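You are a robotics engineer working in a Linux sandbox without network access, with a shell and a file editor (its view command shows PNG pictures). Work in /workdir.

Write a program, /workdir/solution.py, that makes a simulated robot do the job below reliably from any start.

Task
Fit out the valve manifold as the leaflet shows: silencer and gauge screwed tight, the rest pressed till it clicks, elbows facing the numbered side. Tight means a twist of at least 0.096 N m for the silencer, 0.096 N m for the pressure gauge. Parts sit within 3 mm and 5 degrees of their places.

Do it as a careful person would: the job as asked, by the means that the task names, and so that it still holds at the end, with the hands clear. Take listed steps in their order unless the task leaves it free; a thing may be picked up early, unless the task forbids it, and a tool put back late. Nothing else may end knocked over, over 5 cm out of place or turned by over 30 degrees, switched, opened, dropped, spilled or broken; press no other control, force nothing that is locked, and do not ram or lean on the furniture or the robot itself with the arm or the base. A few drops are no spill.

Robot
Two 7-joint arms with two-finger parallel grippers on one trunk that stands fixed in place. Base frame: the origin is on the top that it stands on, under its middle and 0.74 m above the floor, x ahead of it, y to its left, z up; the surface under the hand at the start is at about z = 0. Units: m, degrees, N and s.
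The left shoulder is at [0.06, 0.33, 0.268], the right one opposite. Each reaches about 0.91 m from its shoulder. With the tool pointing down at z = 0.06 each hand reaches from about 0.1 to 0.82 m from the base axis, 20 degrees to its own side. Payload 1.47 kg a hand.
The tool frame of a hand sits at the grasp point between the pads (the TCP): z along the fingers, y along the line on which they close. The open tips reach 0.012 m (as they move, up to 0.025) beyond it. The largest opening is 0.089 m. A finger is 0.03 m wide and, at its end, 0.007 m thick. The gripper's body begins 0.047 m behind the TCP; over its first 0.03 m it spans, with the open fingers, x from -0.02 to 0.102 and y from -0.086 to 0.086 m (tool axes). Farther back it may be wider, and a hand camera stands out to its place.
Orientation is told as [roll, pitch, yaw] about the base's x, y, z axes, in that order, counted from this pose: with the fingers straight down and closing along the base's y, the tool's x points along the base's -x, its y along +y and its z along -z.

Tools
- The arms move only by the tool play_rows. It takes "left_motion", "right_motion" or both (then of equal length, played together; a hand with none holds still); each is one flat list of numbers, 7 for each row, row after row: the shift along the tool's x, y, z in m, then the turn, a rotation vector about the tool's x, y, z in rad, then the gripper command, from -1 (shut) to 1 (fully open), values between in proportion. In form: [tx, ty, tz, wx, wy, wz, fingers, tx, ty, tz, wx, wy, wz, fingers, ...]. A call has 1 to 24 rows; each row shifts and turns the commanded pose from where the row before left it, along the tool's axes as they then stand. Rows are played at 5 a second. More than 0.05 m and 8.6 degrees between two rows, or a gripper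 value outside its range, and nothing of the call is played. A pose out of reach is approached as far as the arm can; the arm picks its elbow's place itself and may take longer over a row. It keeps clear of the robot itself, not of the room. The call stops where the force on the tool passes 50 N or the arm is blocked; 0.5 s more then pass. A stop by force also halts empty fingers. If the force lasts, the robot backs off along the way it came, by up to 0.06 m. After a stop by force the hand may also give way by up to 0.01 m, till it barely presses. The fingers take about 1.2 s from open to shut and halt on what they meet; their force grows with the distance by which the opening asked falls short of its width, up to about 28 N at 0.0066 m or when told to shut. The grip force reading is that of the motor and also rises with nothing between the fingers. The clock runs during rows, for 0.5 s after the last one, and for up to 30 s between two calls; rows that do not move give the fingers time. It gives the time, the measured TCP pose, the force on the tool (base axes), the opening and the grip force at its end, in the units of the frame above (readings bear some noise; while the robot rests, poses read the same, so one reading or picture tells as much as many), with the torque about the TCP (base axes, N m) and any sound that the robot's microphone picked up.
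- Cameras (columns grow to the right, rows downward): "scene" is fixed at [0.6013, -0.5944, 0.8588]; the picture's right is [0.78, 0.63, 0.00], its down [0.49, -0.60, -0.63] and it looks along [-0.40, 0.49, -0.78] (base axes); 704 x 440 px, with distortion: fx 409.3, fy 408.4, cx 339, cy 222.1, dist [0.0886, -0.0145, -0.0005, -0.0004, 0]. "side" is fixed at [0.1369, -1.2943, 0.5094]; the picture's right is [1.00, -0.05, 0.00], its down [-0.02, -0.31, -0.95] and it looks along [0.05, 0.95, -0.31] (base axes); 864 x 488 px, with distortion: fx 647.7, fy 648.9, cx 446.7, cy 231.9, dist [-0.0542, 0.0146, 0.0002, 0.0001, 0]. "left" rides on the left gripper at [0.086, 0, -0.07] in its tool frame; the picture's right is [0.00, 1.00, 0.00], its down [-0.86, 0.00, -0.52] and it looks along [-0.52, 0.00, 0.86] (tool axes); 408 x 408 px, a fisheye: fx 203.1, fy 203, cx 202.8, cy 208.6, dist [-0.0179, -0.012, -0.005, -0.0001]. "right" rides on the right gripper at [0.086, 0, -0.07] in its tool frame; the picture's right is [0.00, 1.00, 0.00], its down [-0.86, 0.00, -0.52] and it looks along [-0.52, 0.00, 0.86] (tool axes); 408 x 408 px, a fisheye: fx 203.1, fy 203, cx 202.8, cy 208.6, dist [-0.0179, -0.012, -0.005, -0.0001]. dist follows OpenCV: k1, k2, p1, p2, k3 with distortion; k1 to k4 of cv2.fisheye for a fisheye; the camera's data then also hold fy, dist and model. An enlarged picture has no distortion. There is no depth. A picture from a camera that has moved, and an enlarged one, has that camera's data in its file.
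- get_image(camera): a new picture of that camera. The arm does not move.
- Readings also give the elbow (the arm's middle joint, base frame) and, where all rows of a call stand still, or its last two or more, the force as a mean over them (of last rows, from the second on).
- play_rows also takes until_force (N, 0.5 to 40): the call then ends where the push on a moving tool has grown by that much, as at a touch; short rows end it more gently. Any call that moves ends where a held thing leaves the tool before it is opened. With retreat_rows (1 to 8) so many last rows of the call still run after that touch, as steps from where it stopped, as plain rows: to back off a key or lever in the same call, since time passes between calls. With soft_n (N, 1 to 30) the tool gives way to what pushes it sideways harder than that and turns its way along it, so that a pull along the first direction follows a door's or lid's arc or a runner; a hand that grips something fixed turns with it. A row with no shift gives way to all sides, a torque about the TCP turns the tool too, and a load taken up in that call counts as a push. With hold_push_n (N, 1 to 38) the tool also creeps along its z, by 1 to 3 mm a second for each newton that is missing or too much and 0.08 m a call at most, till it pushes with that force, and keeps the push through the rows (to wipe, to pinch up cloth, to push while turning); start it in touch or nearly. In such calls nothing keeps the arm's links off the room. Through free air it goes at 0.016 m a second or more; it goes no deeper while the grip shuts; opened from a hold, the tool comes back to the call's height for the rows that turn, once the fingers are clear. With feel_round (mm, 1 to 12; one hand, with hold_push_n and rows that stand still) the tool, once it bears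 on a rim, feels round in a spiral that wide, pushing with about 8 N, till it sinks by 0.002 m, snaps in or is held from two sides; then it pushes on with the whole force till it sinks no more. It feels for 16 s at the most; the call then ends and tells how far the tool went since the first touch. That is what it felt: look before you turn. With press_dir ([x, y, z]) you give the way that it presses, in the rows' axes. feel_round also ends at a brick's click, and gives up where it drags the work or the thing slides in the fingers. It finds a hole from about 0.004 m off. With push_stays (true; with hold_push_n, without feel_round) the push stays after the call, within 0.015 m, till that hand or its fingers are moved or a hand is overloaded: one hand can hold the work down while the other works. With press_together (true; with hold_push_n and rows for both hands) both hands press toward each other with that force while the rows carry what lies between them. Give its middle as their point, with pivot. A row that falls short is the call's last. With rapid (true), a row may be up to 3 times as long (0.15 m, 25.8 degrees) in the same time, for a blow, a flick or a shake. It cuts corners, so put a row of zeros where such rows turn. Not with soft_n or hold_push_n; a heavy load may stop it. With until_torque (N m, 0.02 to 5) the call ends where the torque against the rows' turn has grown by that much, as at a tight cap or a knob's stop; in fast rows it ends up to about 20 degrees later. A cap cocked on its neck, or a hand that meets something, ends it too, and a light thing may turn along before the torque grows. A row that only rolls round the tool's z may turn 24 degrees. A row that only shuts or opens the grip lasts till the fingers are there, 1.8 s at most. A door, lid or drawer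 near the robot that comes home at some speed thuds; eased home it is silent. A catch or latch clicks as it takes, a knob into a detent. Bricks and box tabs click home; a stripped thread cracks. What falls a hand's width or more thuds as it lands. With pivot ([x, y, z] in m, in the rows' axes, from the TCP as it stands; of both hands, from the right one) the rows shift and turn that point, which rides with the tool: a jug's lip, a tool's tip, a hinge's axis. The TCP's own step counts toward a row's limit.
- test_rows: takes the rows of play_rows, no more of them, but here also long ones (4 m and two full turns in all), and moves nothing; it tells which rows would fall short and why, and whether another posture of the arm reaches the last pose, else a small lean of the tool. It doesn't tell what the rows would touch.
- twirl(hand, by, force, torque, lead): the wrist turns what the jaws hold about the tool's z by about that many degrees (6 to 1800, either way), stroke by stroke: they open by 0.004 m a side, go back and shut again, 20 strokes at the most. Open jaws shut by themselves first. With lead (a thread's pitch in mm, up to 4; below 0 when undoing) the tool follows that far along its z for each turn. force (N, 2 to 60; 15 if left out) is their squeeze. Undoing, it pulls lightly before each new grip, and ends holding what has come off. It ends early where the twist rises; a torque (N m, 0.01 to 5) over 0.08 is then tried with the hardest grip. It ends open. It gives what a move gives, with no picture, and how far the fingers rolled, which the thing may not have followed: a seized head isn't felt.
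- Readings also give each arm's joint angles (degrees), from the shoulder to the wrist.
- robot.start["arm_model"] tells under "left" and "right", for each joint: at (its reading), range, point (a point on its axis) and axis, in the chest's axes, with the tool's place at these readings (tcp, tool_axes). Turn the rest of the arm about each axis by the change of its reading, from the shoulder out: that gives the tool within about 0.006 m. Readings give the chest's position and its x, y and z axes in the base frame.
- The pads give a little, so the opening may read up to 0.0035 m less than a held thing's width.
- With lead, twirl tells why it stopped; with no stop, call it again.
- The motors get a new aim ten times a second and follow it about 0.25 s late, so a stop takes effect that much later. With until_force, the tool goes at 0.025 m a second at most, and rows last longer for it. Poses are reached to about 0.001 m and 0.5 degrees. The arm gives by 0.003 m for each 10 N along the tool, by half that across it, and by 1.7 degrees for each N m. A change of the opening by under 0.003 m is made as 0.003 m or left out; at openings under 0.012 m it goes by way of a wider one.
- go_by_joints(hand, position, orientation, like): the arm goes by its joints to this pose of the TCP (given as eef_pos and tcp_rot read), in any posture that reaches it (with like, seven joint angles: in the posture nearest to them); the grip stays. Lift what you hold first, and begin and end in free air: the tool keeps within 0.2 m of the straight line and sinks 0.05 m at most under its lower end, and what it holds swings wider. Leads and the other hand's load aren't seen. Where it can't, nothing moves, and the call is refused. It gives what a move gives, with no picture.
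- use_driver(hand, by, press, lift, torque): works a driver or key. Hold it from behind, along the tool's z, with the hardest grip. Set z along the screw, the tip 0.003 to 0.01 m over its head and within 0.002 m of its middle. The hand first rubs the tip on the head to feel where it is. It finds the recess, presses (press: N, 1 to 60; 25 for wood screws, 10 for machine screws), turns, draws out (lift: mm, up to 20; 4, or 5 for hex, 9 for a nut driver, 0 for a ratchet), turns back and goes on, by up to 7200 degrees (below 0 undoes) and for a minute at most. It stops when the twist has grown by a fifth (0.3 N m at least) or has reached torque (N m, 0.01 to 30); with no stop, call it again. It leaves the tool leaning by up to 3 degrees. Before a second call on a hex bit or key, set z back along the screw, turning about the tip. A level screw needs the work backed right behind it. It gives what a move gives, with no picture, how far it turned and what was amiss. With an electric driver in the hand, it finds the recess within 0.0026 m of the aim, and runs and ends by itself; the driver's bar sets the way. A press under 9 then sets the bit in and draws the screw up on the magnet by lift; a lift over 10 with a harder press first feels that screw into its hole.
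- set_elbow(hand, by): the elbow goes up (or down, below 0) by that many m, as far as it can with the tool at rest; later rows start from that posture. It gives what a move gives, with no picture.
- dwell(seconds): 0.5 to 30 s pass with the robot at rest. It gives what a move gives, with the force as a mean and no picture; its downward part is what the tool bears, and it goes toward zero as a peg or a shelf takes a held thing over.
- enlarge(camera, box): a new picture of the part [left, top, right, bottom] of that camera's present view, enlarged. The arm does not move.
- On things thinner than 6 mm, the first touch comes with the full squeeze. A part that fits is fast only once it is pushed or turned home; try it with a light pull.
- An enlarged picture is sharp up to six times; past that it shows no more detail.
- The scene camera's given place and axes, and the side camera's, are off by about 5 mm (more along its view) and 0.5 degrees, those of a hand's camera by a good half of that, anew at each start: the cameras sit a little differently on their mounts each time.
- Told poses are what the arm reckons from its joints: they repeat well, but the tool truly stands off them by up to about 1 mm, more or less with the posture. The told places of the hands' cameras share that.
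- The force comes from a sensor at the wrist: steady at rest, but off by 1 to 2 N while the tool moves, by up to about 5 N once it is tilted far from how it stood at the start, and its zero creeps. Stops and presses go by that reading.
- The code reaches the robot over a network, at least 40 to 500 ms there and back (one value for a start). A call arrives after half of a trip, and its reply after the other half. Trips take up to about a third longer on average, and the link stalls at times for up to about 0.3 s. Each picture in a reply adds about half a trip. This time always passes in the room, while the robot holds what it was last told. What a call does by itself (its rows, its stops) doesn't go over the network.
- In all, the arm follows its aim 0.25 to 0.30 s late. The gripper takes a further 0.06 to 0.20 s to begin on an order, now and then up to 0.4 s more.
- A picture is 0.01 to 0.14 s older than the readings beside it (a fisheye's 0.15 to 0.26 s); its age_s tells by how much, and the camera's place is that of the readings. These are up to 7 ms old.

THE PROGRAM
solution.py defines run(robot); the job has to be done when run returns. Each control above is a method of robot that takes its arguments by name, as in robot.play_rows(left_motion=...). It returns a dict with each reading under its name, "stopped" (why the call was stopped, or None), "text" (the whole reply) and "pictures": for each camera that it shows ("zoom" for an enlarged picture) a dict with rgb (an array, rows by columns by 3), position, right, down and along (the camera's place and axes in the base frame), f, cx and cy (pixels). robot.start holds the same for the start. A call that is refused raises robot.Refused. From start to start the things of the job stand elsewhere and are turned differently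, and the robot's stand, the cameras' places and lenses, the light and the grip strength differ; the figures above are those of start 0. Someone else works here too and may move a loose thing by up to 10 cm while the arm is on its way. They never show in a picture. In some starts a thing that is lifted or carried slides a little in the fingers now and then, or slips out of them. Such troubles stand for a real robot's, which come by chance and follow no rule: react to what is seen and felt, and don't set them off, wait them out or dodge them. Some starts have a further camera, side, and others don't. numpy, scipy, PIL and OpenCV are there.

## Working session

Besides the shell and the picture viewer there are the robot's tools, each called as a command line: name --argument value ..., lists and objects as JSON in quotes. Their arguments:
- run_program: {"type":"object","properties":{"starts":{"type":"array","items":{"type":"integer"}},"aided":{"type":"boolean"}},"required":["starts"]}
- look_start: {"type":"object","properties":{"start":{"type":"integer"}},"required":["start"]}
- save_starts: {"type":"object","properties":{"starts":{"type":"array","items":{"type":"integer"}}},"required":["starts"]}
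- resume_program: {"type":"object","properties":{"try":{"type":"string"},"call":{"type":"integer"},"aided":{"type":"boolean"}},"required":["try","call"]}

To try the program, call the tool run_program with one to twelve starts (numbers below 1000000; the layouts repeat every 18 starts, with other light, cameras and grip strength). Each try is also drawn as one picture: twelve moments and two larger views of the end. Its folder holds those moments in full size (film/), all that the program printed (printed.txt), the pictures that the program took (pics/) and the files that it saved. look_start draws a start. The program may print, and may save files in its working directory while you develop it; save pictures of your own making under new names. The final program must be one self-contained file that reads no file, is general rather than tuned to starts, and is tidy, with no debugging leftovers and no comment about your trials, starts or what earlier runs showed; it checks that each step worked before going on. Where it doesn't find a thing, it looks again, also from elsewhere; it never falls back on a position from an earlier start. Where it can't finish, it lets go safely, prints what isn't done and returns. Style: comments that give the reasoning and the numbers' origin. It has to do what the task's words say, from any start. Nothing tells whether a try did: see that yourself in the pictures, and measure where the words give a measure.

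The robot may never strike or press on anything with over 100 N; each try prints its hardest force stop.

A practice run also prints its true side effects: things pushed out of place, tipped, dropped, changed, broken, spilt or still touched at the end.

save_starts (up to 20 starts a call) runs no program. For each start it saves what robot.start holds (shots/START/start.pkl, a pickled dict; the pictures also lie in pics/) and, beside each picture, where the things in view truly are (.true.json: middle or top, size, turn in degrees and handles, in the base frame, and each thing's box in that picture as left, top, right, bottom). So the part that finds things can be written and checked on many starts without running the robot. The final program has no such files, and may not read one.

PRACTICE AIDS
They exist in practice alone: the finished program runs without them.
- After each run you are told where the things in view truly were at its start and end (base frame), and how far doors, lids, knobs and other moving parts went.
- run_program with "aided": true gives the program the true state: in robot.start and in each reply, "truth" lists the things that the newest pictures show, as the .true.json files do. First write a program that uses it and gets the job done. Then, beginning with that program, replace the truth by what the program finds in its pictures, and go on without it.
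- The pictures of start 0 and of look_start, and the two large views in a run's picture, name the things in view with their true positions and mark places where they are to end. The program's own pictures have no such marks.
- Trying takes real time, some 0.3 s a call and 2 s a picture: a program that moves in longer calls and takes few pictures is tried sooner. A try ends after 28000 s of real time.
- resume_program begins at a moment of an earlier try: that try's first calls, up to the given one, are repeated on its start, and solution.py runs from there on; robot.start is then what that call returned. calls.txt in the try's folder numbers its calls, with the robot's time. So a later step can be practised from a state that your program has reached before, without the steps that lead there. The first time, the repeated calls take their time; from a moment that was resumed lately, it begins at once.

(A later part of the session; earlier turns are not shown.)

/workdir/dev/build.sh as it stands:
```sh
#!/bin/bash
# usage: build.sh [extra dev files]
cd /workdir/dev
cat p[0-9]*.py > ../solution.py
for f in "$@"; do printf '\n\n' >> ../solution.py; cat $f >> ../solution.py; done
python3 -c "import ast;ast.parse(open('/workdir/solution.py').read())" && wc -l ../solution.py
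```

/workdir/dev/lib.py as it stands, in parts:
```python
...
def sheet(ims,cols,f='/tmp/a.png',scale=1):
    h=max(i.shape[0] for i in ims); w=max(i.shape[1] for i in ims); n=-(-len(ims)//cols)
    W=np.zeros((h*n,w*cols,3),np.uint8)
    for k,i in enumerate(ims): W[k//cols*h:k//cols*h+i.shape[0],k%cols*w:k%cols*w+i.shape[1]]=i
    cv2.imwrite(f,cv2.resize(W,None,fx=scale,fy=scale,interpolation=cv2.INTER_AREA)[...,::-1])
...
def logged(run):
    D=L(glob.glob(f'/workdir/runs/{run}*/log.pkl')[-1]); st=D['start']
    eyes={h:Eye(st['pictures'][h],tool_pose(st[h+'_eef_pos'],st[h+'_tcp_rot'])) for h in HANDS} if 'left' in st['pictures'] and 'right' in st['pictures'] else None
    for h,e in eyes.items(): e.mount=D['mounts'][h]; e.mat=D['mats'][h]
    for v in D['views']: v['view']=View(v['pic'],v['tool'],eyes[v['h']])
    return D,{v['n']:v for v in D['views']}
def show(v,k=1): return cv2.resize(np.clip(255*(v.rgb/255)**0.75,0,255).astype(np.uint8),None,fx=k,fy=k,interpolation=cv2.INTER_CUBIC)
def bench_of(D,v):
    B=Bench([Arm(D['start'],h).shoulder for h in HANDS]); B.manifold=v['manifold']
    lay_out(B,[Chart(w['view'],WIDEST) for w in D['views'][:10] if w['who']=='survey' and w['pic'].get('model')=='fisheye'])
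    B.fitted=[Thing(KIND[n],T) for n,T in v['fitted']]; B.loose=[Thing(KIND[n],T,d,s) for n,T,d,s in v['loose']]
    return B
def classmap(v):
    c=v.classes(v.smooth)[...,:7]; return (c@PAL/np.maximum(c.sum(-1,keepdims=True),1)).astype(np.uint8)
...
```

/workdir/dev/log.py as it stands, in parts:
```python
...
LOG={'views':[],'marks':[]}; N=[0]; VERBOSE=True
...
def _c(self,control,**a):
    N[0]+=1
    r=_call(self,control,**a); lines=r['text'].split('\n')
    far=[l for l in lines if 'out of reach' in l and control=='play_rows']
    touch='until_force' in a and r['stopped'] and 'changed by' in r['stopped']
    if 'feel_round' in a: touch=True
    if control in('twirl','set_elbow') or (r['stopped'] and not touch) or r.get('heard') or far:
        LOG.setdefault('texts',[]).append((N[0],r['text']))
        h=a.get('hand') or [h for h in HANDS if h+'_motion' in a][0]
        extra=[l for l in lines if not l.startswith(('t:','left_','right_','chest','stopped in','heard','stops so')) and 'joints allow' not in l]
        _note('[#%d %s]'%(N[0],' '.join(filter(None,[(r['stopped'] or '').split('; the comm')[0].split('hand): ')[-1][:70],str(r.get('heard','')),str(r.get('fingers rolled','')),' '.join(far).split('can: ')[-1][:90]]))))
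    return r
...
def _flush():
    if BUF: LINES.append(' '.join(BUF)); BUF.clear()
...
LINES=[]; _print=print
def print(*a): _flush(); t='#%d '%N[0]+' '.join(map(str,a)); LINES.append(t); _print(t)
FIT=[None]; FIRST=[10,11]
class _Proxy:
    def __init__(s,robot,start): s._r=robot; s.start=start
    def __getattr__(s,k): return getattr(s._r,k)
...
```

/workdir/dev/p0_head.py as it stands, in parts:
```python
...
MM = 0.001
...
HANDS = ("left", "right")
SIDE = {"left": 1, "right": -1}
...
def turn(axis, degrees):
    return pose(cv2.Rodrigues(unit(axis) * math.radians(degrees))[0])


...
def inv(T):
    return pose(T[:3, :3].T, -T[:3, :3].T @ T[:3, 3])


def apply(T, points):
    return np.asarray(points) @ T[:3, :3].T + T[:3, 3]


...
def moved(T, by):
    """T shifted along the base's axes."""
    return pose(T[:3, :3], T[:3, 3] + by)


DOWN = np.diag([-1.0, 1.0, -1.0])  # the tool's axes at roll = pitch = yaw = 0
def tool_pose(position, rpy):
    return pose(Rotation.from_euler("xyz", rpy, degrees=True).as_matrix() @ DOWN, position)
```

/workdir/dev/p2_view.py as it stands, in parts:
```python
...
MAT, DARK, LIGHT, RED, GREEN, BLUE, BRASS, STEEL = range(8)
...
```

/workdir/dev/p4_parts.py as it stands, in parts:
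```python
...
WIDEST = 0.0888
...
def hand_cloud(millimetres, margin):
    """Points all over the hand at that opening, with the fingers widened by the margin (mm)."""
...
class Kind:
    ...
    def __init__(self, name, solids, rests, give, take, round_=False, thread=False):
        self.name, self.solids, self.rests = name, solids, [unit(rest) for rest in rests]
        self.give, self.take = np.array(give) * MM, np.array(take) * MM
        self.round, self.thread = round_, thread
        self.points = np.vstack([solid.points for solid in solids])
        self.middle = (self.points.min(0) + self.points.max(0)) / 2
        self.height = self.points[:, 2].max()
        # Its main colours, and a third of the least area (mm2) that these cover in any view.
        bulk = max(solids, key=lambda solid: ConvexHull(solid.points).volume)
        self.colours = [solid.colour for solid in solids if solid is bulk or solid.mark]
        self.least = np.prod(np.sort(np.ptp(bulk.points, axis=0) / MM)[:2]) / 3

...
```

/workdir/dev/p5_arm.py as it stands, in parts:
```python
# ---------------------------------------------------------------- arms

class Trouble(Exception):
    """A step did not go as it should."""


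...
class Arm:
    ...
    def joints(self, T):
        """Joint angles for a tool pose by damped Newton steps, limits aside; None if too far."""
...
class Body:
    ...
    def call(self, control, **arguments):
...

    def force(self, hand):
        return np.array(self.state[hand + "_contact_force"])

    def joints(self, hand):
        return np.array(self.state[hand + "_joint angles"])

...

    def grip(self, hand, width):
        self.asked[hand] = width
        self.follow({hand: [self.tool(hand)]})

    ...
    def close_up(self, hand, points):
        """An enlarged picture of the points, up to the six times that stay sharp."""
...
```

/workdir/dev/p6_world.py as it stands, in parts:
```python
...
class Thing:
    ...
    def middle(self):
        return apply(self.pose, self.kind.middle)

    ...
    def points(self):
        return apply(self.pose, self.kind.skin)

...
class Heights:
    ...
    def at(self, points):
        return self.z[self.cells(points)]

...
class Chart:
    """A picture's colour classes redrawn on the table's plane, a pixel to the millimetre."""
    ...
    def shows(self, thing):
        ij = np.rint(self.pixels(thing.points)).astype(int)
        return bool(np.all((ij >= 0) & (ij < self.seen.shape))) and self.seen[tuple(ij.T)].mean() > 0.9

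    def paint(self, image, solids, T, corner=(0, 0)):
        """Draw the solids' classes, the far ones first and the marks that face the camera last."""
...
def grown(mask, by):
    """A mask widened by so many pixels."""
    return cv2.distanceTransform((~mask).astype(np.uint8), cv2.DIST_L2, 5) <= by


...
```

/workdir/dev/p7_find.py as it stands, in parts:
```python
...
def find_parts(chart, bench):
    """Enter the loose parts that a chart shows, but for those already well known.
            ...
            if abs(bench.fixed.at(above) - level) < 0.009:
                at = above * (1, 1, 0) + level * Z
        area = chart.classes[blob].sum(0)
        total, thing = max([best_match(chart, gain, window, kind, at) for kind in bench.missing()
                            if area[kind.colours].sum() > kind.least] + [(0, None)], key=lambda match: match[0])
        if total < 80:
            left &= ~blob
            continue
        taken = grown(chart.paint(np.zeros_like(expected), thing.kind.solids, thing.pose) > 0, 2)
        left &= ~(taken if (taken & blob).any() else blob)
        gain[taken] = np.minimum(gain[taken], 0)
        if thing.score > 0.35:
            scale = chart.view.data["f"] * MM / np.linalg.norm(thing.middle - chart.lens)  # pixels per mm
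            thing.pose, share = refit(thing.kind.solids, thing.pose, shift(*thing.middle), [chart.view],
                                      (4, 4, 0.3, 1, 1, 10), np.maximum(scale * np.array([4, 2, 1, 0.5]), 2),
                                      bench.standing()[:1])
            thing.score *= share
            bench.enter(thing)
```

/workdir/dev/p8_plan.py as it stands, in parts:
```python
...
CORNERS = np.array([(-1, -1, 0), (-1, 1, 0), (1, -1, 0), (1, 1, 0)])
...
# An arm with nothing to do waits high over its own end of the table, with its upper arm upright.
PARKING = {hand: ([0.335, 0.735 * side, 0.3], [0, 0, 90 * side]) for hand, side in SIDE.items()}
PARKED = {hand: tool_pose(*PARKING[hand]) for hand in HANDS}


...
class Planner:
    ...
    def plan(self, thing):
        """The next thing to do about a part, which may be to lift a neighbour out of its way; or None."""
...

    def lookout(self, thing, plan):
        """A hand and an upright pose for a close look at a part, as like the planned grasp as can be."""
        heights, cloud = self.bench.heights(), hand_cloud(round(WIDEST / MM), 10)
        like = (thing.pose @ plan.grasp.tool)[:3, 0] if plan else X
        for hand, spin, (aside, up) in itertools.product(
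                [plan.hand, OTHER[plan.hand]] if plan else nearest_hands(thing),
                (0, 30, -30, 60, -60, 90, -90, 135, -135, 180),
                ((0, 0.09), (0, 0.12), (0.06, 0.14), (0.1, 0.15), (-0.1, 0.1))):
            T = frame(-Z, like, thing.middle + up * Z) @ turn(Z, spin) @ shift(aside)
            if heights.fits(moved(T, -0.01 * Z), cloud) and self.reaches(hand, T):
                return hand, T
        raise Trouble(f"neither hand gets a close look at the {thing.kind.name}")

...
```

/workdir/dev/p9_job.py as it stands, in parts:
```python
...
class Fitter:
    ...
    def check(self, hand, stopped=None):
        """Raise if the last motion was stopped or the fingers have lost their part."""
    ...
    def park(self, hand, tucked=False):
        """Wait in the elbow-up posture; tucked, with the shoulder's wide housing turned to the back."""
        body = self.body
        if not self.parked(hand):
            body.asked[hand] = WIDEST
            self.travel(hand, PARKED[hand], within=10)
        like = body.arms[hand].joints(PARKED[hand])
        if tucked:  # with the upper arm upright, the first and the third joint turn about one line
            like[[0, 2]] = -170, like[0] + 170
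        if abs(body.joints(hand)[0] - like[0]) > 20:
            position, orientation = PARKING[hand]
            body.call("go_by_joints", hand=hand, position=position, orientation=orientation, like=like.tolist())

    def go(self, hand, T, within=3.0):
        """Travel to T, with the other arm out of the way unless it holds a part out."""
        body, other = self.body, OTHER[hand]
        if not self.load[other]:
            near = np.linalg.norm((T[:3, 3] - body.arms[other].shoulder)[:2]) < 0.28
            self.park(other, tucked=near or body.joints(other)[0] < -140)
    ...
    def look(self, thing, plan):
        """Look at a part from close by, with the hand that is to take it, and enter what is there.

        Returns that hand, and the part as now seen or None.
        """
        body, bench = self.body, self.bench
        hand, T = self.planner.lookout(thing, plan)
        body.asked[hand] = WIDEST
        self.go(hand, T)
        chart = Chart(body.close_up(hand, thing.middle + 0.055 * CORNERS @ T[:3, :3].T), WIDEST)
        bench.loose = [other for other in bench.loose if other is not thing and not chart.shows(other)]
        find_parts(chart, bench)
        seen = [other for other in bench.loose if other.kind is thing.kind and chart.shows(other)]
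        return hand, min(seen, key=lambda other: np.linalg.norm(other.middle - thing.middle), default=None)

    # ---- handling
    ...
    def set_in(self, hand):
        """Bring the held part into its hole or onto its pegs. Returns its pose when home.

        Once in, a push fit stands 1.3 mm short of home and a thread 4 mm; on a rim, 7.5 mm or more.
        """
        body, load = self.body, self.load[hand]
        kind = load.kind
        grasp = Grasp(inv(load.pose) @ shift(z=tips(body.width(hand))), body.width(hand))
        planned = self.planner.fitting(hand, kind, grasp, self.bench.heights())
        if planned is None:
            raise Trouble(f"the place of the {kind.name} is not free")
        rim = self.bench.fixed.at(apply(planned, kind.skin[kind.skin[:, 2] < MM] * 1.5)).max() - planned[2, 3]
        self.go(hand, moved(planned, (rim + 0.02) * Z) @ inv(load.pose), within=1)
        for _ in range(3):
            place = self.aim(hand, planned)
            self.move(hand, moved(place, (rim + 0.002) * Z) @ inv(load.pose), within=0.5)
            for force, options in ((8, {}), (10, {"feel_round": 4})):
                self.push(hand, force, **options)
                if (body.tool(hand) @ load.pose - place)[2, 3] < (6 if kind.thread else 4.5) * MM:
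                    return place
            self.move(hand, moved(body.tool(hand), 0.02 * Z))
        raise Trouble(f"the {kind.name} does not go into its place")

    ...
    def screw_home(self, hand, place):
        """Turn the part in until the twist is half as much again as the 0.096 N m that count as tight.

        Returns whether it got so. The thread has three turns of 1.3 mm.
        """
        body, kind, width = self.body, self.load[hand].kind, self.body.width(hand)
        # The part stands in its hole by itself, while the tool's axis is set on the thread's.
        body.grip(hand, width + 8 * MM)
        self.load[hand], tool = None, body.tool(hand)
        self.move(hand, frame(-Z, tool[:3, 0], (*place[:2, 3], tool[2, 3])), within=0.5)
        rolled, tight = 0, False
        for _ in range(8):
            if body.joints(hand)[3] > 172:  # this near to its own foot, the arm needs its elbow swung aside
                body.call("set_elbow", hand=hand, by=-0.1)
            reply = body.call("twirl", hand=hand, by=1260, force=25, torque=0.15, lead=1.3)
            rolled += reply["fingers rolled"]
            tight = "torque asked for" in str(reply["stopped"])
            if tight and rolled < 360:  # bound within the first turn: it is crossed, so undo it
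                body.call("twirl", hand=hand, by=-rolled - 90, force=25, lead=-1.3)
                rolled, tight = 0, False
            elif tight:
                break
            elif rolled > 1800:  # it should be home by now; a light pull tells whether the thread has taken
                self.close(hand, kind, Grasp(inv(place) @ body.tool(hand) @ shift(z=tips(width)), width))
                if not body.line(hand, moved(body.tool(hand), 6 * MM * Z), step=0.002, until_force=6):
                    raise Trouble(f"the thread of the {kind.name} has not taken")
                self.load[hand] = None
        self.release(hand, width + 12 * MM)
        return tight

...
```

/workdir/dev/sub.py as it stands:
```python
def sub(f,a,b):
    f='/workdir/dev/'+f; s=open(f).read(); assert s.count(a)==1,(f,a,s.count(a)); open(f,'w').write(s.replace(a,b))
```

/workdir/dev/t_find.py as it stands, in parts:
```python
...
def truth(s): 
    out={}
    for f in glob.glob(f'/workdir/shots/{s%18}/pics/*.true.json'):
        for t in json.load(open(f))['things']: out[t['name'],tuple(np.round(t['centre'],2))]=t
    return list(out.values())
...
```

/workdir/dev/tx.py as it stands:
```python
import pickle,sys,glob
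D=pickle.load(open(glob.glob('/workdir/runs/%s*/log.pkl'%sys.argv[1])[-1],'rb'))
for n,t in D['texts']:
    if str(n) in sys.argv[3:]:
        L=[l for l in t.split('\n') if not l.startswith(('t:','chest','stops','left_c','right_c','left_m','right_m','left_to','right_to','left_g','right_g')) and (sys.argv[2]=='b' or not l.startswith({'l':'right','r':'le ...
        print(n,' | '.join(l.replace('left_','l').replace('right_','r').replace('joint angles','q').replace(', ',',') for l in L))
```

```bash
cd /workdir/dev; cat > /tmp/q.py <<'E'
exec(open('/workdir/dev/lib.py').read())
np.set_printoptions(suppress=True,linewidth=150)
D,V=logged('025_start86')
ims=[]
for n in (67,95):
    v=V[n]; B=bench_of(D,v); ch=Chart(v['view'],WIDEST)
    g=[t for t in B.loose if t.kind.name=='gauge']
    print([(t.middle.round(3),t.down.round(2),round(t.score,2),ch.shows(t)) for t in g], v['tool'][:3,3])
    B.loose=[t for t in B.loose if not ch.shows(t) and t.kind.name!='gauge']; find_parts(ch,B)
    for t in B.loose:
        if np.linalg.norm(t.middle-g[0].middle)<0.1: print('  ',t.kind.name,t.middle.round(3),t.down.round(2),round(t.score,2),ch.shows(t))
    im=show(v['view'])
    ims+=[im,classmap(v['view'])]
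sheet(ims,4,scale=0.6)
E
python3 /tmp/q.py
```

```text
[(array([0.331, 0.018, 0.02 ]), array([-0., -0., -1.]), np.float64(0.59), np.True_)] [0.3319 0.0179 0.1098]
[(array([0.522, 0.466, 0.016]), array([ 0. ,  0.8, -0.6]), np.float64(0.36), False), (array([0.329, 0.02 , 0.02 ]), array([-0., -0., -1.]), np.float64(0.52), np.True_)] [0.33   0.02   0.1099]
```

View /tmp/a.png

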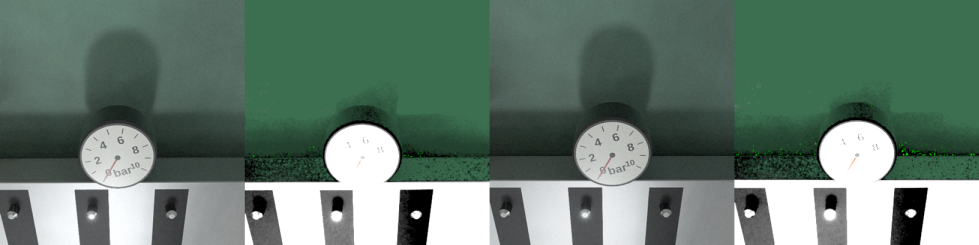

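```bash
cd /workdir/dev; cat > /tmp/q.py <<'E'
exec(open('/workdir/dev/lib.py').read())
np.set_printoptions(suppress=True,linewidth=150)
D,V=logged('025_start86')
_bm=best_match
def best_match(chart,gain,window,kind,at):
    r=_bm(chart,gain,window,kind,at); print('bm',kind.name,at.round(3),round(r[0]),r[1] and (r[1].middle.round(3),r[1].down.round(1),round(r[1].score,2))); return r
_rf=refit
def refit(*a,**k):
    r=_rf(*a,**k); print('share',r[1]); return r
for n in (67,):
    v=V[n]; B=bench_of(D,v); ch=Chart(v['view'],WIDEST)
    B.loose=[t for t in B.loose if not ch.shows(t) and t.kind.name!='gauge']; find_parts(ch,B)
E
python3 /tmp/q.py
```

```text
bm blanking plate [0.326 0.021 0.   ] 0 None
bm elbow [0.326 0.021 0.   ] 199 (array([0.323, 0.022, 0.007]), array([-0., -1., -0.]), np.float64(0.23))
bm gauge [0.326 0.021 0.   ] 625 (array([0.33 , 0.021, 0.02 ]), array([-0., -0., -1.]), np.float64(0.25))
```

```bash
cd /workdir/dev; tail -12 ../runs/024_start87/trace.txt | cut -c1-900; python3 - <<'E'
import pickle
D=pickle.load(open('/workdir/runs/024_start87/log.pkl','rb'))
print(D['start']['arm_model']['right'])
print([n for n,t in D['texts']])
E
python3 tx.py 025_start48 l 81 102 103; python3 tx.py 025_start89 r 81 82 139; grep -n twirl ../runs/025_start87/calls.txt | head -3; sed -n 68,80p ../runs/025_start87/calls.txt
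```

```text
[#840 the held thing left the tool]
#840 silencer in the right-hand hole: the silencer is no longer in the right hand
#863 SURVEY gau0.6 sil0.5 #868 look l sil 249.0,-366.8,53.9 0.58 [#874 the force on the tool passed its limit at 50 N (the readings are from ]
#874 silencer in the right-hand hole: the left arm was stopped: stopped in row 3 (left hand): the force on the tool passed its limit at 50 N (the readings are from after the stop); the commanded pose is now the measured one
[#876 the held thing left the tool]
#876 silencer in the right-hand hole: the silencer is no longer in the left hand
#900 SURVEY gau0.7 sil0.6 #905 look l sil 250.0,-365.9,53.9 0.67 [#910 the force on the tool passed its limit at 50 N (the readings are from ]
#910 silencer in the right-hand hole: the left arm was stopped: stopped in row 3 (left hand): the force on the tool passed its limit at 50 N (the readings are from after the stop); the commanded pose is now the measured one
[#912 the held thing left the tool]
#912 silencer in the right-hand hole: the silencer is no longer in the left hand
#916 Not done: silencer in the right-hand hole, gauge in the left-hand hole
#916 cpu 329
{'at': [-88.59, -14.33, -0.17, 126.64, -0.05, 67.78, 91.26], 'range': [[-175.0, 175.0], [-116.0, 118.0], [-175.0, 175.0], [-3.0, 181.0], [-175.0, 175.0], [-95.0, 178.0], [-175.0, 175.0]], 'point': [[0.06, -0.33, 0.0], [0.06, -0.33, 0.0], [0.0582, -0.2575, 0.2839], [0.0593, -0.3083, 0.2969], [0.0669, -0.6545, 0.2386], [0.0669, -0.6545, 0.2386], [0.0686, -0.7304, 0.1415]], 'axis': [[0.0, 0.0, 1.0], [0.9997, 0.0246, 0.0], [-0.0061, 0.2475, 0.9689], [0.9998, 0.0217, 0.0007], [0.0204, -0.9249, -0.3796], [0.9998, 0.022, 0.0], [-0.0001, 0.0016, -1.0]], 'slides': [False, False, False, False, False, False, False],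 'tcp': [0.0685, -0.7301, -0.0083], 'tool_axes': [[-1.0, -0.0001, 0.0001], [-0.0001, 1.0, 0.0016], [-0.0001, 0.0016, -1.0]]}
[86, 151, 182, 195, 270, 319, 341, 395, 436, 525, 580, 623, 709, 745, 818, 819, 820, 821, 822, 823, 824, 825, 826, 827, 828, 829, 830, 831, 832, 833, 834, 835, 836, 837, 839, 840, 874, 876, 910, 912]
81 leef_pos: [0.2509,0.0314,0.0691] | ltcp_rot: [0.6,-0.3,109.3] | lq: [30.0,-4.6,27.8,151.7,4.8,33.0,-17.1] | lelbow: [0.0681,0.2971,0.5641] | fingers rolled: 1060.0 | strokes: 9 | stopped: the twist at the wrist rose to the torque asked for
102 leef_pos: [0.2505,0.3278,0.0741] | ltcp_rot: [0.2,0.1,179.8] | lq: [43.3,-73.9,-61.6,177.7,-61.0,74.8,41.0] | lelbow: [-0.1081,0.5519,0.3729]
103 leef_pos: [0.251,0.3284,0.0706] | ltcp_rot: [0.2,0.0,58.5] | lq: [21.4,-52.1,-33.9,181.1,-34.4,51.4,-99.3] | lelbow: [-0.12,0.4321,0.4819] | fingers rolled: 1059.0 | strokes: 8 | stopped: the twist at the wrist rose to the torque asked for
81 reef_pos: [0.2503,0.0326,0.0687] | rtcp_rot: [0.8,0.4,100.0] | rq: [33.1,6.0,28.7,140.3,-4.4,35.4,145.3] | relbow: [0.1101,-0.267,0.5551] | fingers rolled: 980.0 | strokes: 6
82 reef_pos: [0.2504,0.0324,0.067] | rtcp_rot: [0.1,-0.9,-133.0] | rq: [25.4,6.9,36.4,140.1,-6.9,35.4,20.3] | relbow: [0.116,-0.269,0.554] | fingers rolled: 86.0 | strokes: 3 | stopped: the twist at the wrist rose to the torque asked for
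139 reef_pos: [0.2502,0.3281,0.0722] | rtcp_rot: [0.6,-0.4,109.3] | rq: [74.6,53.8,-1.6,62.1,2.3,64.2,143.4] | relbow: [0.133,-0.073,0.399] | fingers rolled: 970.0 | strokes: 6
79:79 217.0 s twirl
81:81 240.4 s twirl
83:83 242.3 s twirl
68 166.7 s go_by_joints
69 172.6 s play_rows
70 174.2 s play_rows
71 175.0 s play_rows
72 175.1 s enlarge
73 176.0 s play_rows
74 176.8 s play_rows
75 177.6 s play_rows
76 190.2 s play_rows
77 191.4 s play_rows
78 192.4 s set_elbow
79 217.0 s twirl
80 217.9 s set_elbow
```

```bash
cd /workdir/dev; python3 - <<'E'
from sub import sub
sub('p7_find.py','''        taken = grown(chart.paint(np.zeros_like(expected), thing.kind.solids, thing.pose) > 0, 2)
''','''        drawn = chart.paint(np.zeros_like(expected), thing.kind.solids, thing.pose)
        # What lies before steel, or before a ground of its own colour, could not have counted.
        telling = ((drawn != expected) & (expected != STEEL))[drawn > 0]
        thing.score = min(thing.score / max(telling.sum() / max(telling.size, 1), 0.4), 1)
        taken = grown(drawn > 0, 2)
''')
sub('p8_plan.py','''    def lookout(self, thing, plan):
        """A hand and an upright pose for a close look at a part, as like the planned grasp as can be."""
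        heights, cloud = self.bench.heights(), hand_cloud(round(WIDEST / MM), 10)
        like = (thing.pose @ plan.grasp.tool)[:3, 0] if plan else X
''','''    def lookout(self, thing, plan, turned):
        """A hand and an upright pose for a close look at a part, turned by so much from the planned grasp."""
        heights, cloud = self.bench.heights(), hand_cloud(round(WIDEST / MM), 10)
        like = apply(turn(Z, turned), (thing.pose @ plan.grasp.tool)[:3, 0] if plan else X)
''')
sub('p9_job.py','''        Returns that hand, and the part as now seen or None.
        """
        body, bench = self.body, self.bench
        hand, T = self.planner.lookout(thing, plan)
        body.asked[hand] = WIDEST
        self.go(hand, T)
        chart = Chart(body.close_up(hand, thing.middle + 0.055 * CORNERS @ T[:3, :3].T), WIDEST)
        bench.loose = [other for other in bench.loose if other is not thing and not chart.shows(other)]
        find_parts(chart, bench)
        seen = [other for other in bench.loose if other.kind is thing.kind and chart.shows(other)]
        return hand, min(seen, key=lambda other: np.linalg.norm(other.middle - thing.middle), default=None)
''','''        Returns that hand, and the part as now seen, or None if it shows from none of three sides.
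        """
        body, bench = self.body, self.bench
        for turned in (0, 120, -120):
            hand, T = self.planner.lookout(thing, plan, turned)
            body.asked[hand] = WIDEST
            self.go(hand, T)
            chart = Chart(body.close_up(hand, thing.middle + 0.055 * CORNERS @ T[:3, :3].T), WIDEST)
            bench.loose = [other for other in bench.loose if other is not thing and not chart.shows(other)]
            find_parts(chart, bench)
            seen = [other for other in bench.loose if other.kind is thing.kind and chart.shows(other)]
            if seen:
                return hand, min(seen, key=lambda other: np.linalg.norm(other.middle - thing.middle))
        return hand, None
''')
sub('p9_job.py','''        self.go(hand, moved(planned, (rim + 0.02) * Z) @ inv(load.pose), within=1)
''','''        over = moved(planned, (rim + 0.02) * Z) @ inv(load.pose)
        if kind.thread and body.arms[hand].joints(over)[3] > FOLDED:
            self.swing_out(hand, moved(over, 0.1 * Z))
        self.go(hand, over, within=1)
''')
sub('p9_job.py','''            if body.joints(hand)[3] > 172:  # this near to its own foot, the arm needs its elbow swung aside
''','''            if body.joints(hand)[3] > FOLDED:
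''')
sub('p9_job.py','''        if abs(body.joints(hand)[0] - like[0]) > 20:
            position, orientation = PARKING[hand]
            body.call("go_by_joints", hand=hand, position=position, orientation=orientation, like=like.tolist())
''','''        if abs(body.joints(hand)[0] - like[0]) > 20:
            body.posture(hand, PARKED[hand], like)

    def swing_out(self, hand, T):
        """Go to T and swing the folded elbow aside, away from the trunk, where the wrist has room to twirl."""
        self.go(hand, T)
        self.body.posture(hand, T, self.body.arms[hand].joints(T) + (28, -5, -45, 0, -45, 5, 0))
        self.check(hand)
''')
sub('p5_arm.py','''    def grip(self, hand, width):
''','''    def posture(self, hand, T, like):
        """Go by the joints to T, in the posture nearest to these angles."""
        rpy = Rotation.from_matrix(T[:3, :3] @ DOWN).as_euler("xyz", degrees=True)
        self.call("go_by_joints", hand=hand, position=T[:3, 3].tolist(), orientation=rpy.tolist(), like=like.tolist())

    def grip(self, hand, width):
''')
sub('p5_arm.py','''    def force(self, hand):
        return np.array(self.state[hand + "_contact_force"])

''','')
sub('p5_arm.py','''class Trouble(Exception):''','''FOLDED = 172  # the elbow's angle beyond which it is near its stop at 181 degrees


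class Trouble(Exception):''')
sub('p5_arm.py','''# ---------------------------------------------------------------- arms

''','''# ---------------------------------------------------------------- arms

''')
sub('p8_plan.py','''PARKING = {hand: ([0.335, 0.735 * side, 0.3], [0, 0, 90 * side]) for hand, side in SIDE.items()}
PARKED = {hand: tool_pose(*PARKING[hand]) for hand in HANDS}
''','''PARKED = {hand: tool_pose((0.335, 0.735 * side, 0.3), (0, 0, 90 * side)) for hand, side in SIDE.items()}
''')
sub('p4_parts.py','''        self.height = self.points[:, 2].max()
''','')
sub('log.py',"def print(*a): _flush(); t='#%d '%N[0]+' '.join(map(str,a)); LINES.append(t); _print(t)",
"""SAID=[]
def print(*a):
    _flush(); t='#%d '%N[0]+' '.join(map(str,a)); LINES.append(t); _print(t[:200]); SAID.append(a)
    if SAID[-5:]==[a]*5 and 'no longer' not in t: raise RuntimeError('repeats')""")
sub('log.py',"if control in('twirl','set_elbow') or","if control=='go_by_joints': LOG.setdefault('texts',[]).append((N[0],r['text']))\n    if control in('twirl','set_elbow') or")
E
grep -n "\.height\b\|\.force(\|PARKING" p*.py; python3 /tmp/q.py; cat t_cache.py; cat t_find.py | head -40
```

```text
bm blanking plate [0.326 0.021 0.   ] 0 None
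bm elbow [0.326 0.021 0.   ] 199 (array([0.323, 0.022, 0.007]), array([-0., -1., -0.]), np.float64(0.23))
bm gauge [0.326 0.021 0.   ] 625 (array([0.33 , 0.021, 0.02 ]), array([-0., -0., -1.]), np.float64(0.25))
share 0.5371947884559631
exec(open('/workdir/dev/t_find.py').read().split("if __name__")[0])
out={}
for s in (18,20,25,26,27,32,33,46,47,48,50,51,53):
    try:
        D,charts,B,tt=world(s)
    except Exception as e: print(s,'skip',repr(e)[:60]); continue
    for c in charts: find_parts(c,B)
    st={k:v for k,v in D['start'].items() if k!='pictures'}
    out[s]=dict(start=st,manifold=B.manifold,fixed=B.fixed.z,top=B.top,loose=[(t.kind.name,t.pose,t.down,t.score) for t in B.loose])
    print(s,len(B.loose))
pickle.dump(out,open('/tmp/worlds.pkl','wb'))
exec(open('/workdir/dev/lib.py').read())
np.set_printoptions(suppress=True,linewidth=150)
KINDS=list(dict.fromkeys(k for k,_,_ in STEPS))
def world(s):
    D,eyes,V=survey(s); st=D['start']
    for h,e in eyes.items(): e.calibrate(V[h,'fingers'],0.0888)
    t=time.time(); charts=[Chart(v,0.0888) for (h,tag),v in V.items() if tag[0]=='s']; t1=time.time()
    B=Bench([Arm(st,h).shoulder for h in HANDS]); B.manifold=find_manifold(charts); t2=time.time()
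    lay_out(B,charts); t3=time.time()
    return D,charts,B,(t1-t,t2-t1,t3-t2)
def truth(s): 
    out={}
    for f in glob.glob(f'/workdir/shots/{s%18}/pics/*.true.json'):
        for t in json.load(open(f))['things']: out[t['name'],tuple(np.round(t['centre'],2))]=t
    return list(out.values())
def plans(D,B):
    P=Planner({h:Arm(D['start'],h) for h in HANDS},B)
    for kind,place,where in STEPS:
        seat=B.place(place); t=time.time()
        c=sorted([th for th in B.loose if th.kind is kind],key=lambda th:-th.score)
        if not c: print('   ',kind.name,'MISSING'); continue
        th=c[0]; p=P.plan(th,seat)
        if p is None: print('   ',kind.name,th.middle.round(3),'NO PLAN %.1fs'%(time.time()-t))
        elif p.aside or time.time()-t>1:
            T=th.pose@p.grasp.tool
            print('   ',kind.name,th.middle.round(3),p.hand,'w %.0f/%.0f'%(p.grasp.width*1000,p.opening*1000),'lean %.0f'%np.degrees(np.arccos(-T[2,2].clip(-1,1))),'tip',(apply(p.grasp.tool,(0,0,tips(p.grasp.width)))*1000).round(),p.aside and p.aside.middle.round(2),'%.1fs'%(time.time()-t))
        B.loose.remove(th); B.fitted.append(Thing(kind,seat))
if __name__=='__main__':
  for s in map(int,sys.argv[1:]):
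    D,charts,B,tt=world(s); t=time.time(); TR=truth(s)
    for c in charts: find_parts(c,B,KINDS)
    print('==',s,(B.manifold[:3,3]*1000).round(1),np.round(tt,1),round(time.time()-t,1))
    out=[];bad=[]
    for th in B.loose:
        tr=min(TR,key=lambda t:np.linalg.norm(th.middle-t['centre'])); d=np.linalg.norm(th.middle-tr['centre'])
        ok=d<0.012 and th.kind.name.split()[-1] in tr['name']
        if ok: out.append('%s %.2f %.0fmm r%d'%(th.kind.name[:3],th.score,d*1000,[i for i,r in enumerate(th.kind.rests) if r is th.down][0]))
        else: bad.append('%s %.2f %s'%(th.kind.name,th.score,th.middle[:2].round(2)))
    print('  ',len(out),'|'.join(out)); print('   FALSE',bad)
    print('   MISSED',[(t['name'],t['centre']) for t in TR if t['name']!='leaflet' and min(np.linalg.norm(th.middle-t['centre']) for th in B.loose)>0.012])
```

```bash
cd /workdir/dev; ls ../runs ../shots | tr '\n' ' '; cat > t_sv.py <<'E'
exec(open('/workdir/dev/t_find.py').read().split("if __name__")[0])
import re,multiprocessing as mp
def one(f):
    run=f.split('/')[-2]; s=int(re.search(r'start(\d+)',run).group(1))
    try: D,V=logged(run)
    except Exception as e: return run+' skip'
    first=[w for w in D['views'][:10] if w['who']=='survey' and w['pic'].get('model')=='fisheye']
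    v=D['views'][-1]; B=bench_of(D,v); B.fitted=[]; B.loose=[]
    for w in first: find_parts(Chart(w['view'],WIDEST),B)
    TR=truth(s); bad=[]; ok=[]
    if not TR: return run+' no truth'
    for th in B.loose:
        tr=min(TR,key=lambda t:np.linalg.norm(th.middle-t['centre'])); d=np.linalg.norm(th.middle-tr['centre'])
        if d<0.012 and th.kind.name.split()[-1] in tr['name']: ok.append(th.score)
        else: bad.append('%s %.2f %s'%(th.kind.name,th.score,th.middle[:2].round(2)))
    return '%s ok %d min %.2f FALSE %s'%(run,len(ok),min(ok),bad)
if __name__=='__main__':
    with mp.Pool(4) as p:
        for r in p.imap(one,[f for pat in sys.argv[1:] for f in sorted(glob.glob('/workdir/runs/%s*/log.pkl'%pat))]): print(r)
E
nproc; time python3 t_sv.py 02
```

```text
../runs: 002_start1 003_start1 004_start1 005_start1 006_start9 007_start9 008_start20 008_start25 008_start26 008_start27 008_start32 008_start33 009_start45 009_start63 011_start53 012_start46 012_start47 012_start48 012_start50 012_start51 013_start18 014_start18 015_start18 016_start18 017_start19 018_start19 019_start19 020_start19 021_start72 022_start47 023_start47 024_start83 024_start86 024_start87 024_start89 025_start48 025_start86 025_start87 025_start89  ../shots: 0 1 10 11 12 13 14 15 16 17 2 3 4 5 6 7 8 9 2
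020_start19 ok 12 min 0.42 FALSE []
021_start72 ok 12 min 0.38 FALSE []
024_start83 ok 12 min 0.54 FALSE []
024_start86 ok 12 min 0.52 FALSE []
024_start87 ok 12 min 0.40 FALSE []
024_start89 ok 12 min 0.54 FALSE ['gauge 0.11 [ 0.72 -0.11]']
025_start48 ok 12 min 0.46 FALSE []
025_start86 ok 12 min 0.55 FALSE []
025_start87 ok 12 min 0.44 FALSE []
025_start89 ok 12 min 0.32 FALSE []
real	3m3.080s
user	5m13.786s
sys	0m7.462s
```

```bash
cd /workdir/dev; ./build.sh log.py
```

```text
1716 ../solution.py
```

run_program --starts '[87,86,46,47]' --aided true

```text
start 87: the program ran to its end; ended at 363 s after 140 calls; force stops 0; side effects: none; picture: runs/026_start87/film.png
truly, at the start (base frame, m): solenoid valve middle [0.358, 0.247, 0.01], turned 33.0 degrees; solenoid valve middle [0.396, -0.139, 0.01], turned -18.0 degrees; solenoid valve middle [0.283, 0.128, 0.01], turned -68.0 degrees; blanking plate middle [0.24, 0.015, 0.009], turned 89.0 degrees; solenoid valve middle [0.495, 0.053, 0.01], turned -67.0 degrees; elbow fitting middle [0.306, -0.726, 0.007], turned 67.0 degrees; elbow fitting middle [0.339, -0.295, 0.007], turned 159.0 degrees; elbow fitting middle [0.054, -0.507, 0.007], turned -175.0 degrees; elbow fitting middle [0.191, -0.42, 0.014], turned 166.0 degrees; port stopper middle [0.146, -0.593, 0.007], turned -109.0 degrees; pressure gauge middle [0.368, -0.471, 0.016], turned 178.0 degrees; silencer middle [0.374, -0.408, 0.008], turned -165.0 degrees; leaflet middle [0.607, -0.313, 0.133], turned -98.0 degrees
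truly, at the end (base frame, m): solenoid valve middle [0.358, 0.247, 0.01], turned 33.0 degrees; solenoid valve middle [0.396, -0.139, 0.01], turned -18.0 degrees; solenoid valve middle [0.283, 0.128, 0.01], turned -68.0 degrees; blanking plate middle [0.24, 0.015, 0.009], turned 89.0 degrees; solenoid valve middle [0.495, 0.053, 0.01], turned -67.0 degrees; elbow fitting middle [0.306, -0.726, 0.007], turned 67.0 degrees; elbow fitting middle [0.339, -0.295, 0.007], turned 159.0 degrees; elbow fitting middle [0.054, -0.507, 0.007], turned -175.0 degrees; elbow fitting middle [0.191, -0.42, 0.014], turned 166.0 degrees; port stopper middle [0.146, -0.593, 0.007], turned -109.0 degrees; pressure gauge middle [0.368, -0.471, 0.016], turned 178.0 degrees; silencer middle [0.25, -0.368, 0.049], turned 179.0 degrees; undrilled tube middle [0.34, 0.8, 0.03], turned -90.0 degrees; undrilled tube middle [0.4, 0.8, 0.03], turned -90.0 degrees; supply carton middle [0.675, -0.73, 0.05], turned -94.0 degrees; supply carton middle [0.675, 0.64, 0.05], turned -94.0 degrees
#40 silencer in the right-hand hole: the silencer is no longer in the right hand
#135 silencer in the right-hand hole: the silencer is in its place but does not get tight
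#140 Not done: silencer in the right-hand hole, gauge in the left-hand hole, blue valve at station 1, red valve at station 2, blue valve at station 3, green valve at station 5, blanking plate at stati
#140 cpu 65

start 86: the program ran to its end; ended at 369 s after 100 calls; force stops 0; side effects: none; picture: runs/026_start86/film.png
truly, at the start (base frame, m): solenoid valve middle [0.289, 0.442, 0.01], turned -103.0 degrees; solenoid valve middle [0.356, 0.13, 0.01], turned -56.0 degrees; solenoid valve middle [0.407, 0.525, 0.01], turned -120.0 degrees; blanking plate middle [0.193, 0.317, 0.009], turned -2.0 degrees; solenoid valve middle [0.117, 0.553, 0.01], turned -162.0 degrees; elbow fitting middle [0.159, 0.057, 0.007], turned 103.0 degrees; elbow fitting middle [0.253, -0.126, 0.009], turned -106.0 degrees; elbow fitting middle [0.156, -0.289, 0.007], turned 9.0 degrees; elbow fitting middle [0.465, -0.064, 0.007], turned 176.0 degrees; port stopper middle [0.309, -0.426, 0.007], turned -105.0 degrees; pressure gauge middle [0.33, 0.02, 0.02], turned -73.0 degrees; silencer middle [0.36, -0.243, 0.008], turned -111.0 degrees; leaflet middle [0.565, 0.216, 0.133], turned -80.0 degrees
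truly, at the end (base frame, m): solenoid valve middle [0.289, 0.442, 0.01], turned -103.0 degrees; solenoid valve middle [0.356, 0.13, 0.01], turned -56.0 degrees; solenoid valve middle [0.407, 0.525, 0.01], turned -120.0 degrees; blanking plate middle [0.193, 0.317, 0.009], turned -2.0 degrees; solenoid valve middle [0.117, 0.553, 0.01], turned -162.0 degrees; elbow fitting middle [0.159, 0.057, 0.007], turned 103.0 degrees; elbow fitting middle [0.156, -0.289, 0.007], turned 9.0 degrees; elbow fitting middle [0.465, -0.064, 0.007], turned 176.0 degrees; port stopper middle [0.309, -0.426, 0.007], turned -105.0 degrees; pressure gauge middle [0.25, 0.228, 0.044], turned -71.0 degrees; silencer middle [0.25, -0.068, 0.046], turned -176.0 degrees; arbor flange middle [0.32, -1.035, 0.006], turned -90.0 degrees; bench bin middle [0.675, -0.79, 0.03], turned -87.0 degrees
#95 blue valve at station 1: enough
#100 Not done: blue valve at station 1, red valve at station 2, blue valve at station 3, green valve at station 5, blanking plate at station 4, elbow in port 1, elbow in port 2, elbow in port 3, elbow
#100 cpu 34

start 46: the program ran to its end; ended at 415 s after 116 calls; force stops 0; side effects: none; picture: runs/026_start46/film.png
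truly, at the start (base frame, m): solenoid valve middle [0.464, 0.15, 0.01], turned 113.0 degrees; solenoid valve middle [0.451, 0.339, 0.01], turned -136.0 degrees; solenoid valve middle [0.305, 0.511, 0.01], turned 165.0 degrees; blanking plate middle [0.152, 0.522, 0.009], turned -52.0 degrees; solenoid valve middle [0.428, 0.443, 0.01], turned 95.0 degrees; elbow fitting middle [0.494, -0.263, 0.007], turned 86.0 degrees; elbow fitting middle [0.374, -0.397, 0.007], turned 79.0 degrees; elbow fitting middle [0.13, -0.242, 0.007], turned -179.0 degrees; elbow fitting middle [0.461, -0.06, 0.007], turned 82.0 degrees; port stopper middle [0.131, -0.091, 0.007], turned 179.0 degrees; pressure gauge middle [0.416, -0.231, 0.02], turned 93.0 degrees; silencer middle [0.214, 0.023, 0.008], turned 41.0 degrees; leaflet middle [0.669, 0.17, 0.133], turned -90.0 degrees
truly, at the end (base frame, m): solenoid valve middle [0.464, 0.15, 0.01], turned 113.0 degrees; solenoid valve middle [0.451, 0.339, 0.01], turned -136.0 degrees; solenoid valve middle [0.305, 0.511, 0.01], turned 165.0 degrees; blanking plate middle [0.152, 0.522, 0.009], turned -52.0 degrees; solenoid valve middle [0.428, 0.443, 0.01], turned 95.0 degrees; elbow fitting middle [0.494, -0.263, 0.007], turned 86.0 degrees; elbow fitting middle [0.374, -0.397, 0.007], turned 79.0 degrees; elbow fitting middle [0.461, -0.06, 0.007], turned 82.0 degrees; port stopper middle [0.131, -0.091, 0.007], turned 179.0 degrees; pressure gauge middle [0.3, 0.278, 0.044], turned 110.0 degrees; silencer middle [0.3, -0.018, 0.046], turned -177.0 degrees; arbor flange middle [0.37, -0.985, 0.006], turned -90.0 degrees; arbor middle [0.37, -1.09, 0.099], turned -78.0 degrees
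#110 blue valve at station 1: enough
#116 Not done: blue valve at station 1, red valve at station 2, blue valve at station 3, green valve at station 5, blanking plate at station 4, elbow in port 1, elbow in port 2, elbow in port 3, elbow
#116 cpu 34

start 47: the program ran to its end; ended at 431 s after 110 calls; force stops 0; side effects: none; picture: runs/026_start47/film.png
truly, at the start (base frame, m): solenoid valve middle [0.389, 0.127, 0.01], turned -109.0 degrees; solenoid valve middle [0.383, -0.135, 0.01], turned -160.0 degrees; solenoid valve middle [0.268, 0.17, 0.01], turned -22.0 degrees; blanking plate middle [0.155, 0.208, 0.009], turned -81.0 degrees; solenoid valve middle [0.386, 0.272, 0.01], turned -147.0 degrees; elbow fitting middle [0.183, -0.611, 0.007], turned -102.0 degrees; elbow fitting middle [0.386, -0.577, 0.007], turned -161.0 degrees; elbow fitting middle [0.189, -0.447, 0.007], turned -171.0 degrees; elbow fitting middle [0.105, -0.171, 0.007], turned 1.0 degrees; port stopper middle [0.38, -0.33, 0.007], turned 160.0 degrees; pressure gauge middle [0.199, -0.337, 0.02], turned -165.0 degrees; silencer middle [0.153, -0.277, 0.008], turned 53.0 degrees; leaflet middle [0.641, -0.091, 0.133], turned -86.0 degrees
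truly, at the end (base frame, m): solenoid valve middle [0.389, 0.127, 0.01], turned -109.0 degrees; solenoid valve middle [0.383, -0.135, 0.01], turned -160.0 degrees; solenoid valve middle [0.268, 0.17, 0.01], turned -22.0 degrees; blanking plate middle [0.155, 0.208, 0.009], turned -81.0 degrees; solenoid valve middle [0.386, 0.272, 0.01], turned -147.0 degrees; elbow fitting middle [0.183, -0.611, 0.007], turned -102.0 degrees; elbow fitting middle [0.386, -0.577, 0.007], turned -161.0 degrees; elbow fitting middle [0.189, -0.447, 0.007], turned -171.0 degrees; elbow fitting middle [0.105, -0.171, 0.007], turned 1.0 degrees; port stopper middle [0.38, -0.33, 0.007], turned 160.0 degrees; pressure gauge middle [0.25, 0.028, 0.044], turned -159.0 degrees; silencer middle [0.25, -0.268, 0.046], turned -176.0 degrees; undrilled tube middle [0.34, 0.9, 0.03], turned -90.0 degrees; undrilled tube middle [0.4, 0.9, 0.03], turned -90.0 degrees; supply carton middle [0.675, 0.74, 0.05], turned -94.0 degrees; supply carton middle [0.675, -0.63, 0.05], turned -94.0 degrees
#105 blue valve at station 1: enough
#110 Not done: blue valve at station 1, red valve at station 2, blue valve at station 3, green valve at station 5, blanking plate at station 4, elbow in port 1, elbow in port 2, elbow in port 3, elbow
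#110 cpu 60
```

```bash
cd /workdir; for s in 87 86 46 47; do echo == $s; grep -v "Not done\|cpu\|enough" runs/026_start$s/trace.txt | cut -c1-1300; done; cd dev; python3 - <<'E'
import pickle
D=pickle.load(open('/workdir/runs/026_start87/log.pkl','rb'))
print([n for n,t in D['texts']])
E
```

```text
== 87
#29 SURVEY blu0.6 red0.8 gre0.8 blu0.7 bla0.6 gau0.7 sil0.9 elb0.5 elb0.4 elb0.7 sto0.7 elb0.6 #33 look r sil 375.9,-416.8,21.9 0.34
#40 silencer in the right-hand hole: the silencer is no longer in the right hand
#65 SURVEY blu0.7 blu0.8 red0.9 gre0.8 bla0.5 gau0.2 gau0.7 elb0.6 sil0.7 sto0.6 elb0.3 elb0.5 elb0.5 #67 look r sil 374.1,-407.9,9.7 0.83 w19.1/16.8 ASIDE #84 look l sil 419.6,-279.6,9.7 0.64 w19.6/18.5 pass 0.93 -0.3,1.5,1.1 2d held 0.86 0.3,-0.1,-0.5 0d #112 seat 0.1,-0.1 8:5.0 [#118 ] [#119 the arm was blocked (arm near the robot's body) 362.0] [#120 ] [#121 the wrist has no room to roll 0.0] [#122 ] [#123 the wrist has no room to roll 0.0] [#124 ] [#125 the wrist has no room to roll 0.0] [#126 ] [#127 the wrist has no room to roll 0.0] [#128 ] [#129 the wrist has no room to roll 0.0] [#130 ] [#131 the wrist has no room to roll 0.0] [#132 ] [#133 the wrist has no room to roll 0.0]
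#135 silencer in the right-hand hole: the silencer is in its place but does not get tight
== 86
#30 SURVEY red0.8 gau0.6 bla0.5 sil0.9 elb0.5 elb0.5 elb0.6 blu0.8 blu0.7 gre0.7 elb0.5 sto0.7 #32 look r sil 359.4,-243.6,9.7 0.76 w19.7/18.5 pass 0.86 0.7,0.7,1.1 2d held 0.90 2.4,-0.1,-0.3 1d #56 seat 0.0,2.1 8:4.7 [#65 the twist at the wrist rose to the torque asked for 1059.0] ok l t=232
#70 look l gau 330.5,20.3,19.7 0.23 w39.7/40.0 held 0.49 -1.9,-0.1,-1.2 2d #84 seat -0.3,1.9 8:4.4 [#92 ] [#93 the twist at the wrist rose to the torque asked for 1064.0] ok l t=357
== 46
#26 SURVEY red0.5 blu0.8 gau0.5 sil0.8 sto0.7 elb0.5 elb0.5 gre0.7 blu0.7 bla0.6 elb0.5 elb0.5 #32 look l sil 214.3,23.2,9.7 0.66 #37 look r sil 214.6,22.8,9.7 0.69 w19.6/18.5 pass 0.73 -0.5,1.5,0.8 2d held 0.82 -1.4,-0.1,-0.5 1d #61 seat -0.5,0.2 8:4.6 [#69 the twist at the wrist rose to the torque asked for 1075.0] ok l t=231
#73 look l gau 415.7,-231.0,19.7 0.36 w39.2/40.0 pass 0.74 -0.5,-0.2,1.1 1d held 0.63 -2.1,-0.0,-1.0 2d #100 seat -2.1,-0.5 8:4.2 [#107 1000.0] [#108 the twist at the wrist rose to the torque asked for 64.0] ok r t=399
== 47
#26 SURVEY gre0.7 blu0.8 blu0.8 red0.8 bla0.5 elb0.5 gau0.5 gau0.7 sil0.8 sto0.8 elb0.5 elb0.5 elb0.5 #28 look r sil 154.1,-276.1,9.7 0.73 #34 look l sil 153.4,-276.0,9.7 0.74 w44.9/45.3 ASIDE #52 look r sil 380.3,-240.0,9.7 0.69 w19.6/18.5 pass 0.89 -0.4,-0.2,-0.8 2d held 0.77 -0.8,0.1,-0.5 1d #75 seat 1.9,-0.6 8:4.4 [#81 the twist at the wrist rose to the torque asked for 1083.0] ok l t=299
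#85 look l gau 198.1,-336.7,19.6 0.52 w39.6/40.0 held 0.58 -1.5,-0.1,-1.5 2d #94 seat 0.8,-0.6 8:3.8 [#103 the twist at the wrist rose to the torque asked for 1059.0] ok l t=417
[2, 16, 20, 23, 26, 30, 34, 44, 45, 56, 81, 107, 110, 118, 119, 120, 121, 122, 123, 124, 125, 126, 127, 128, 129, 130, 131, 132, 133, 140]
```

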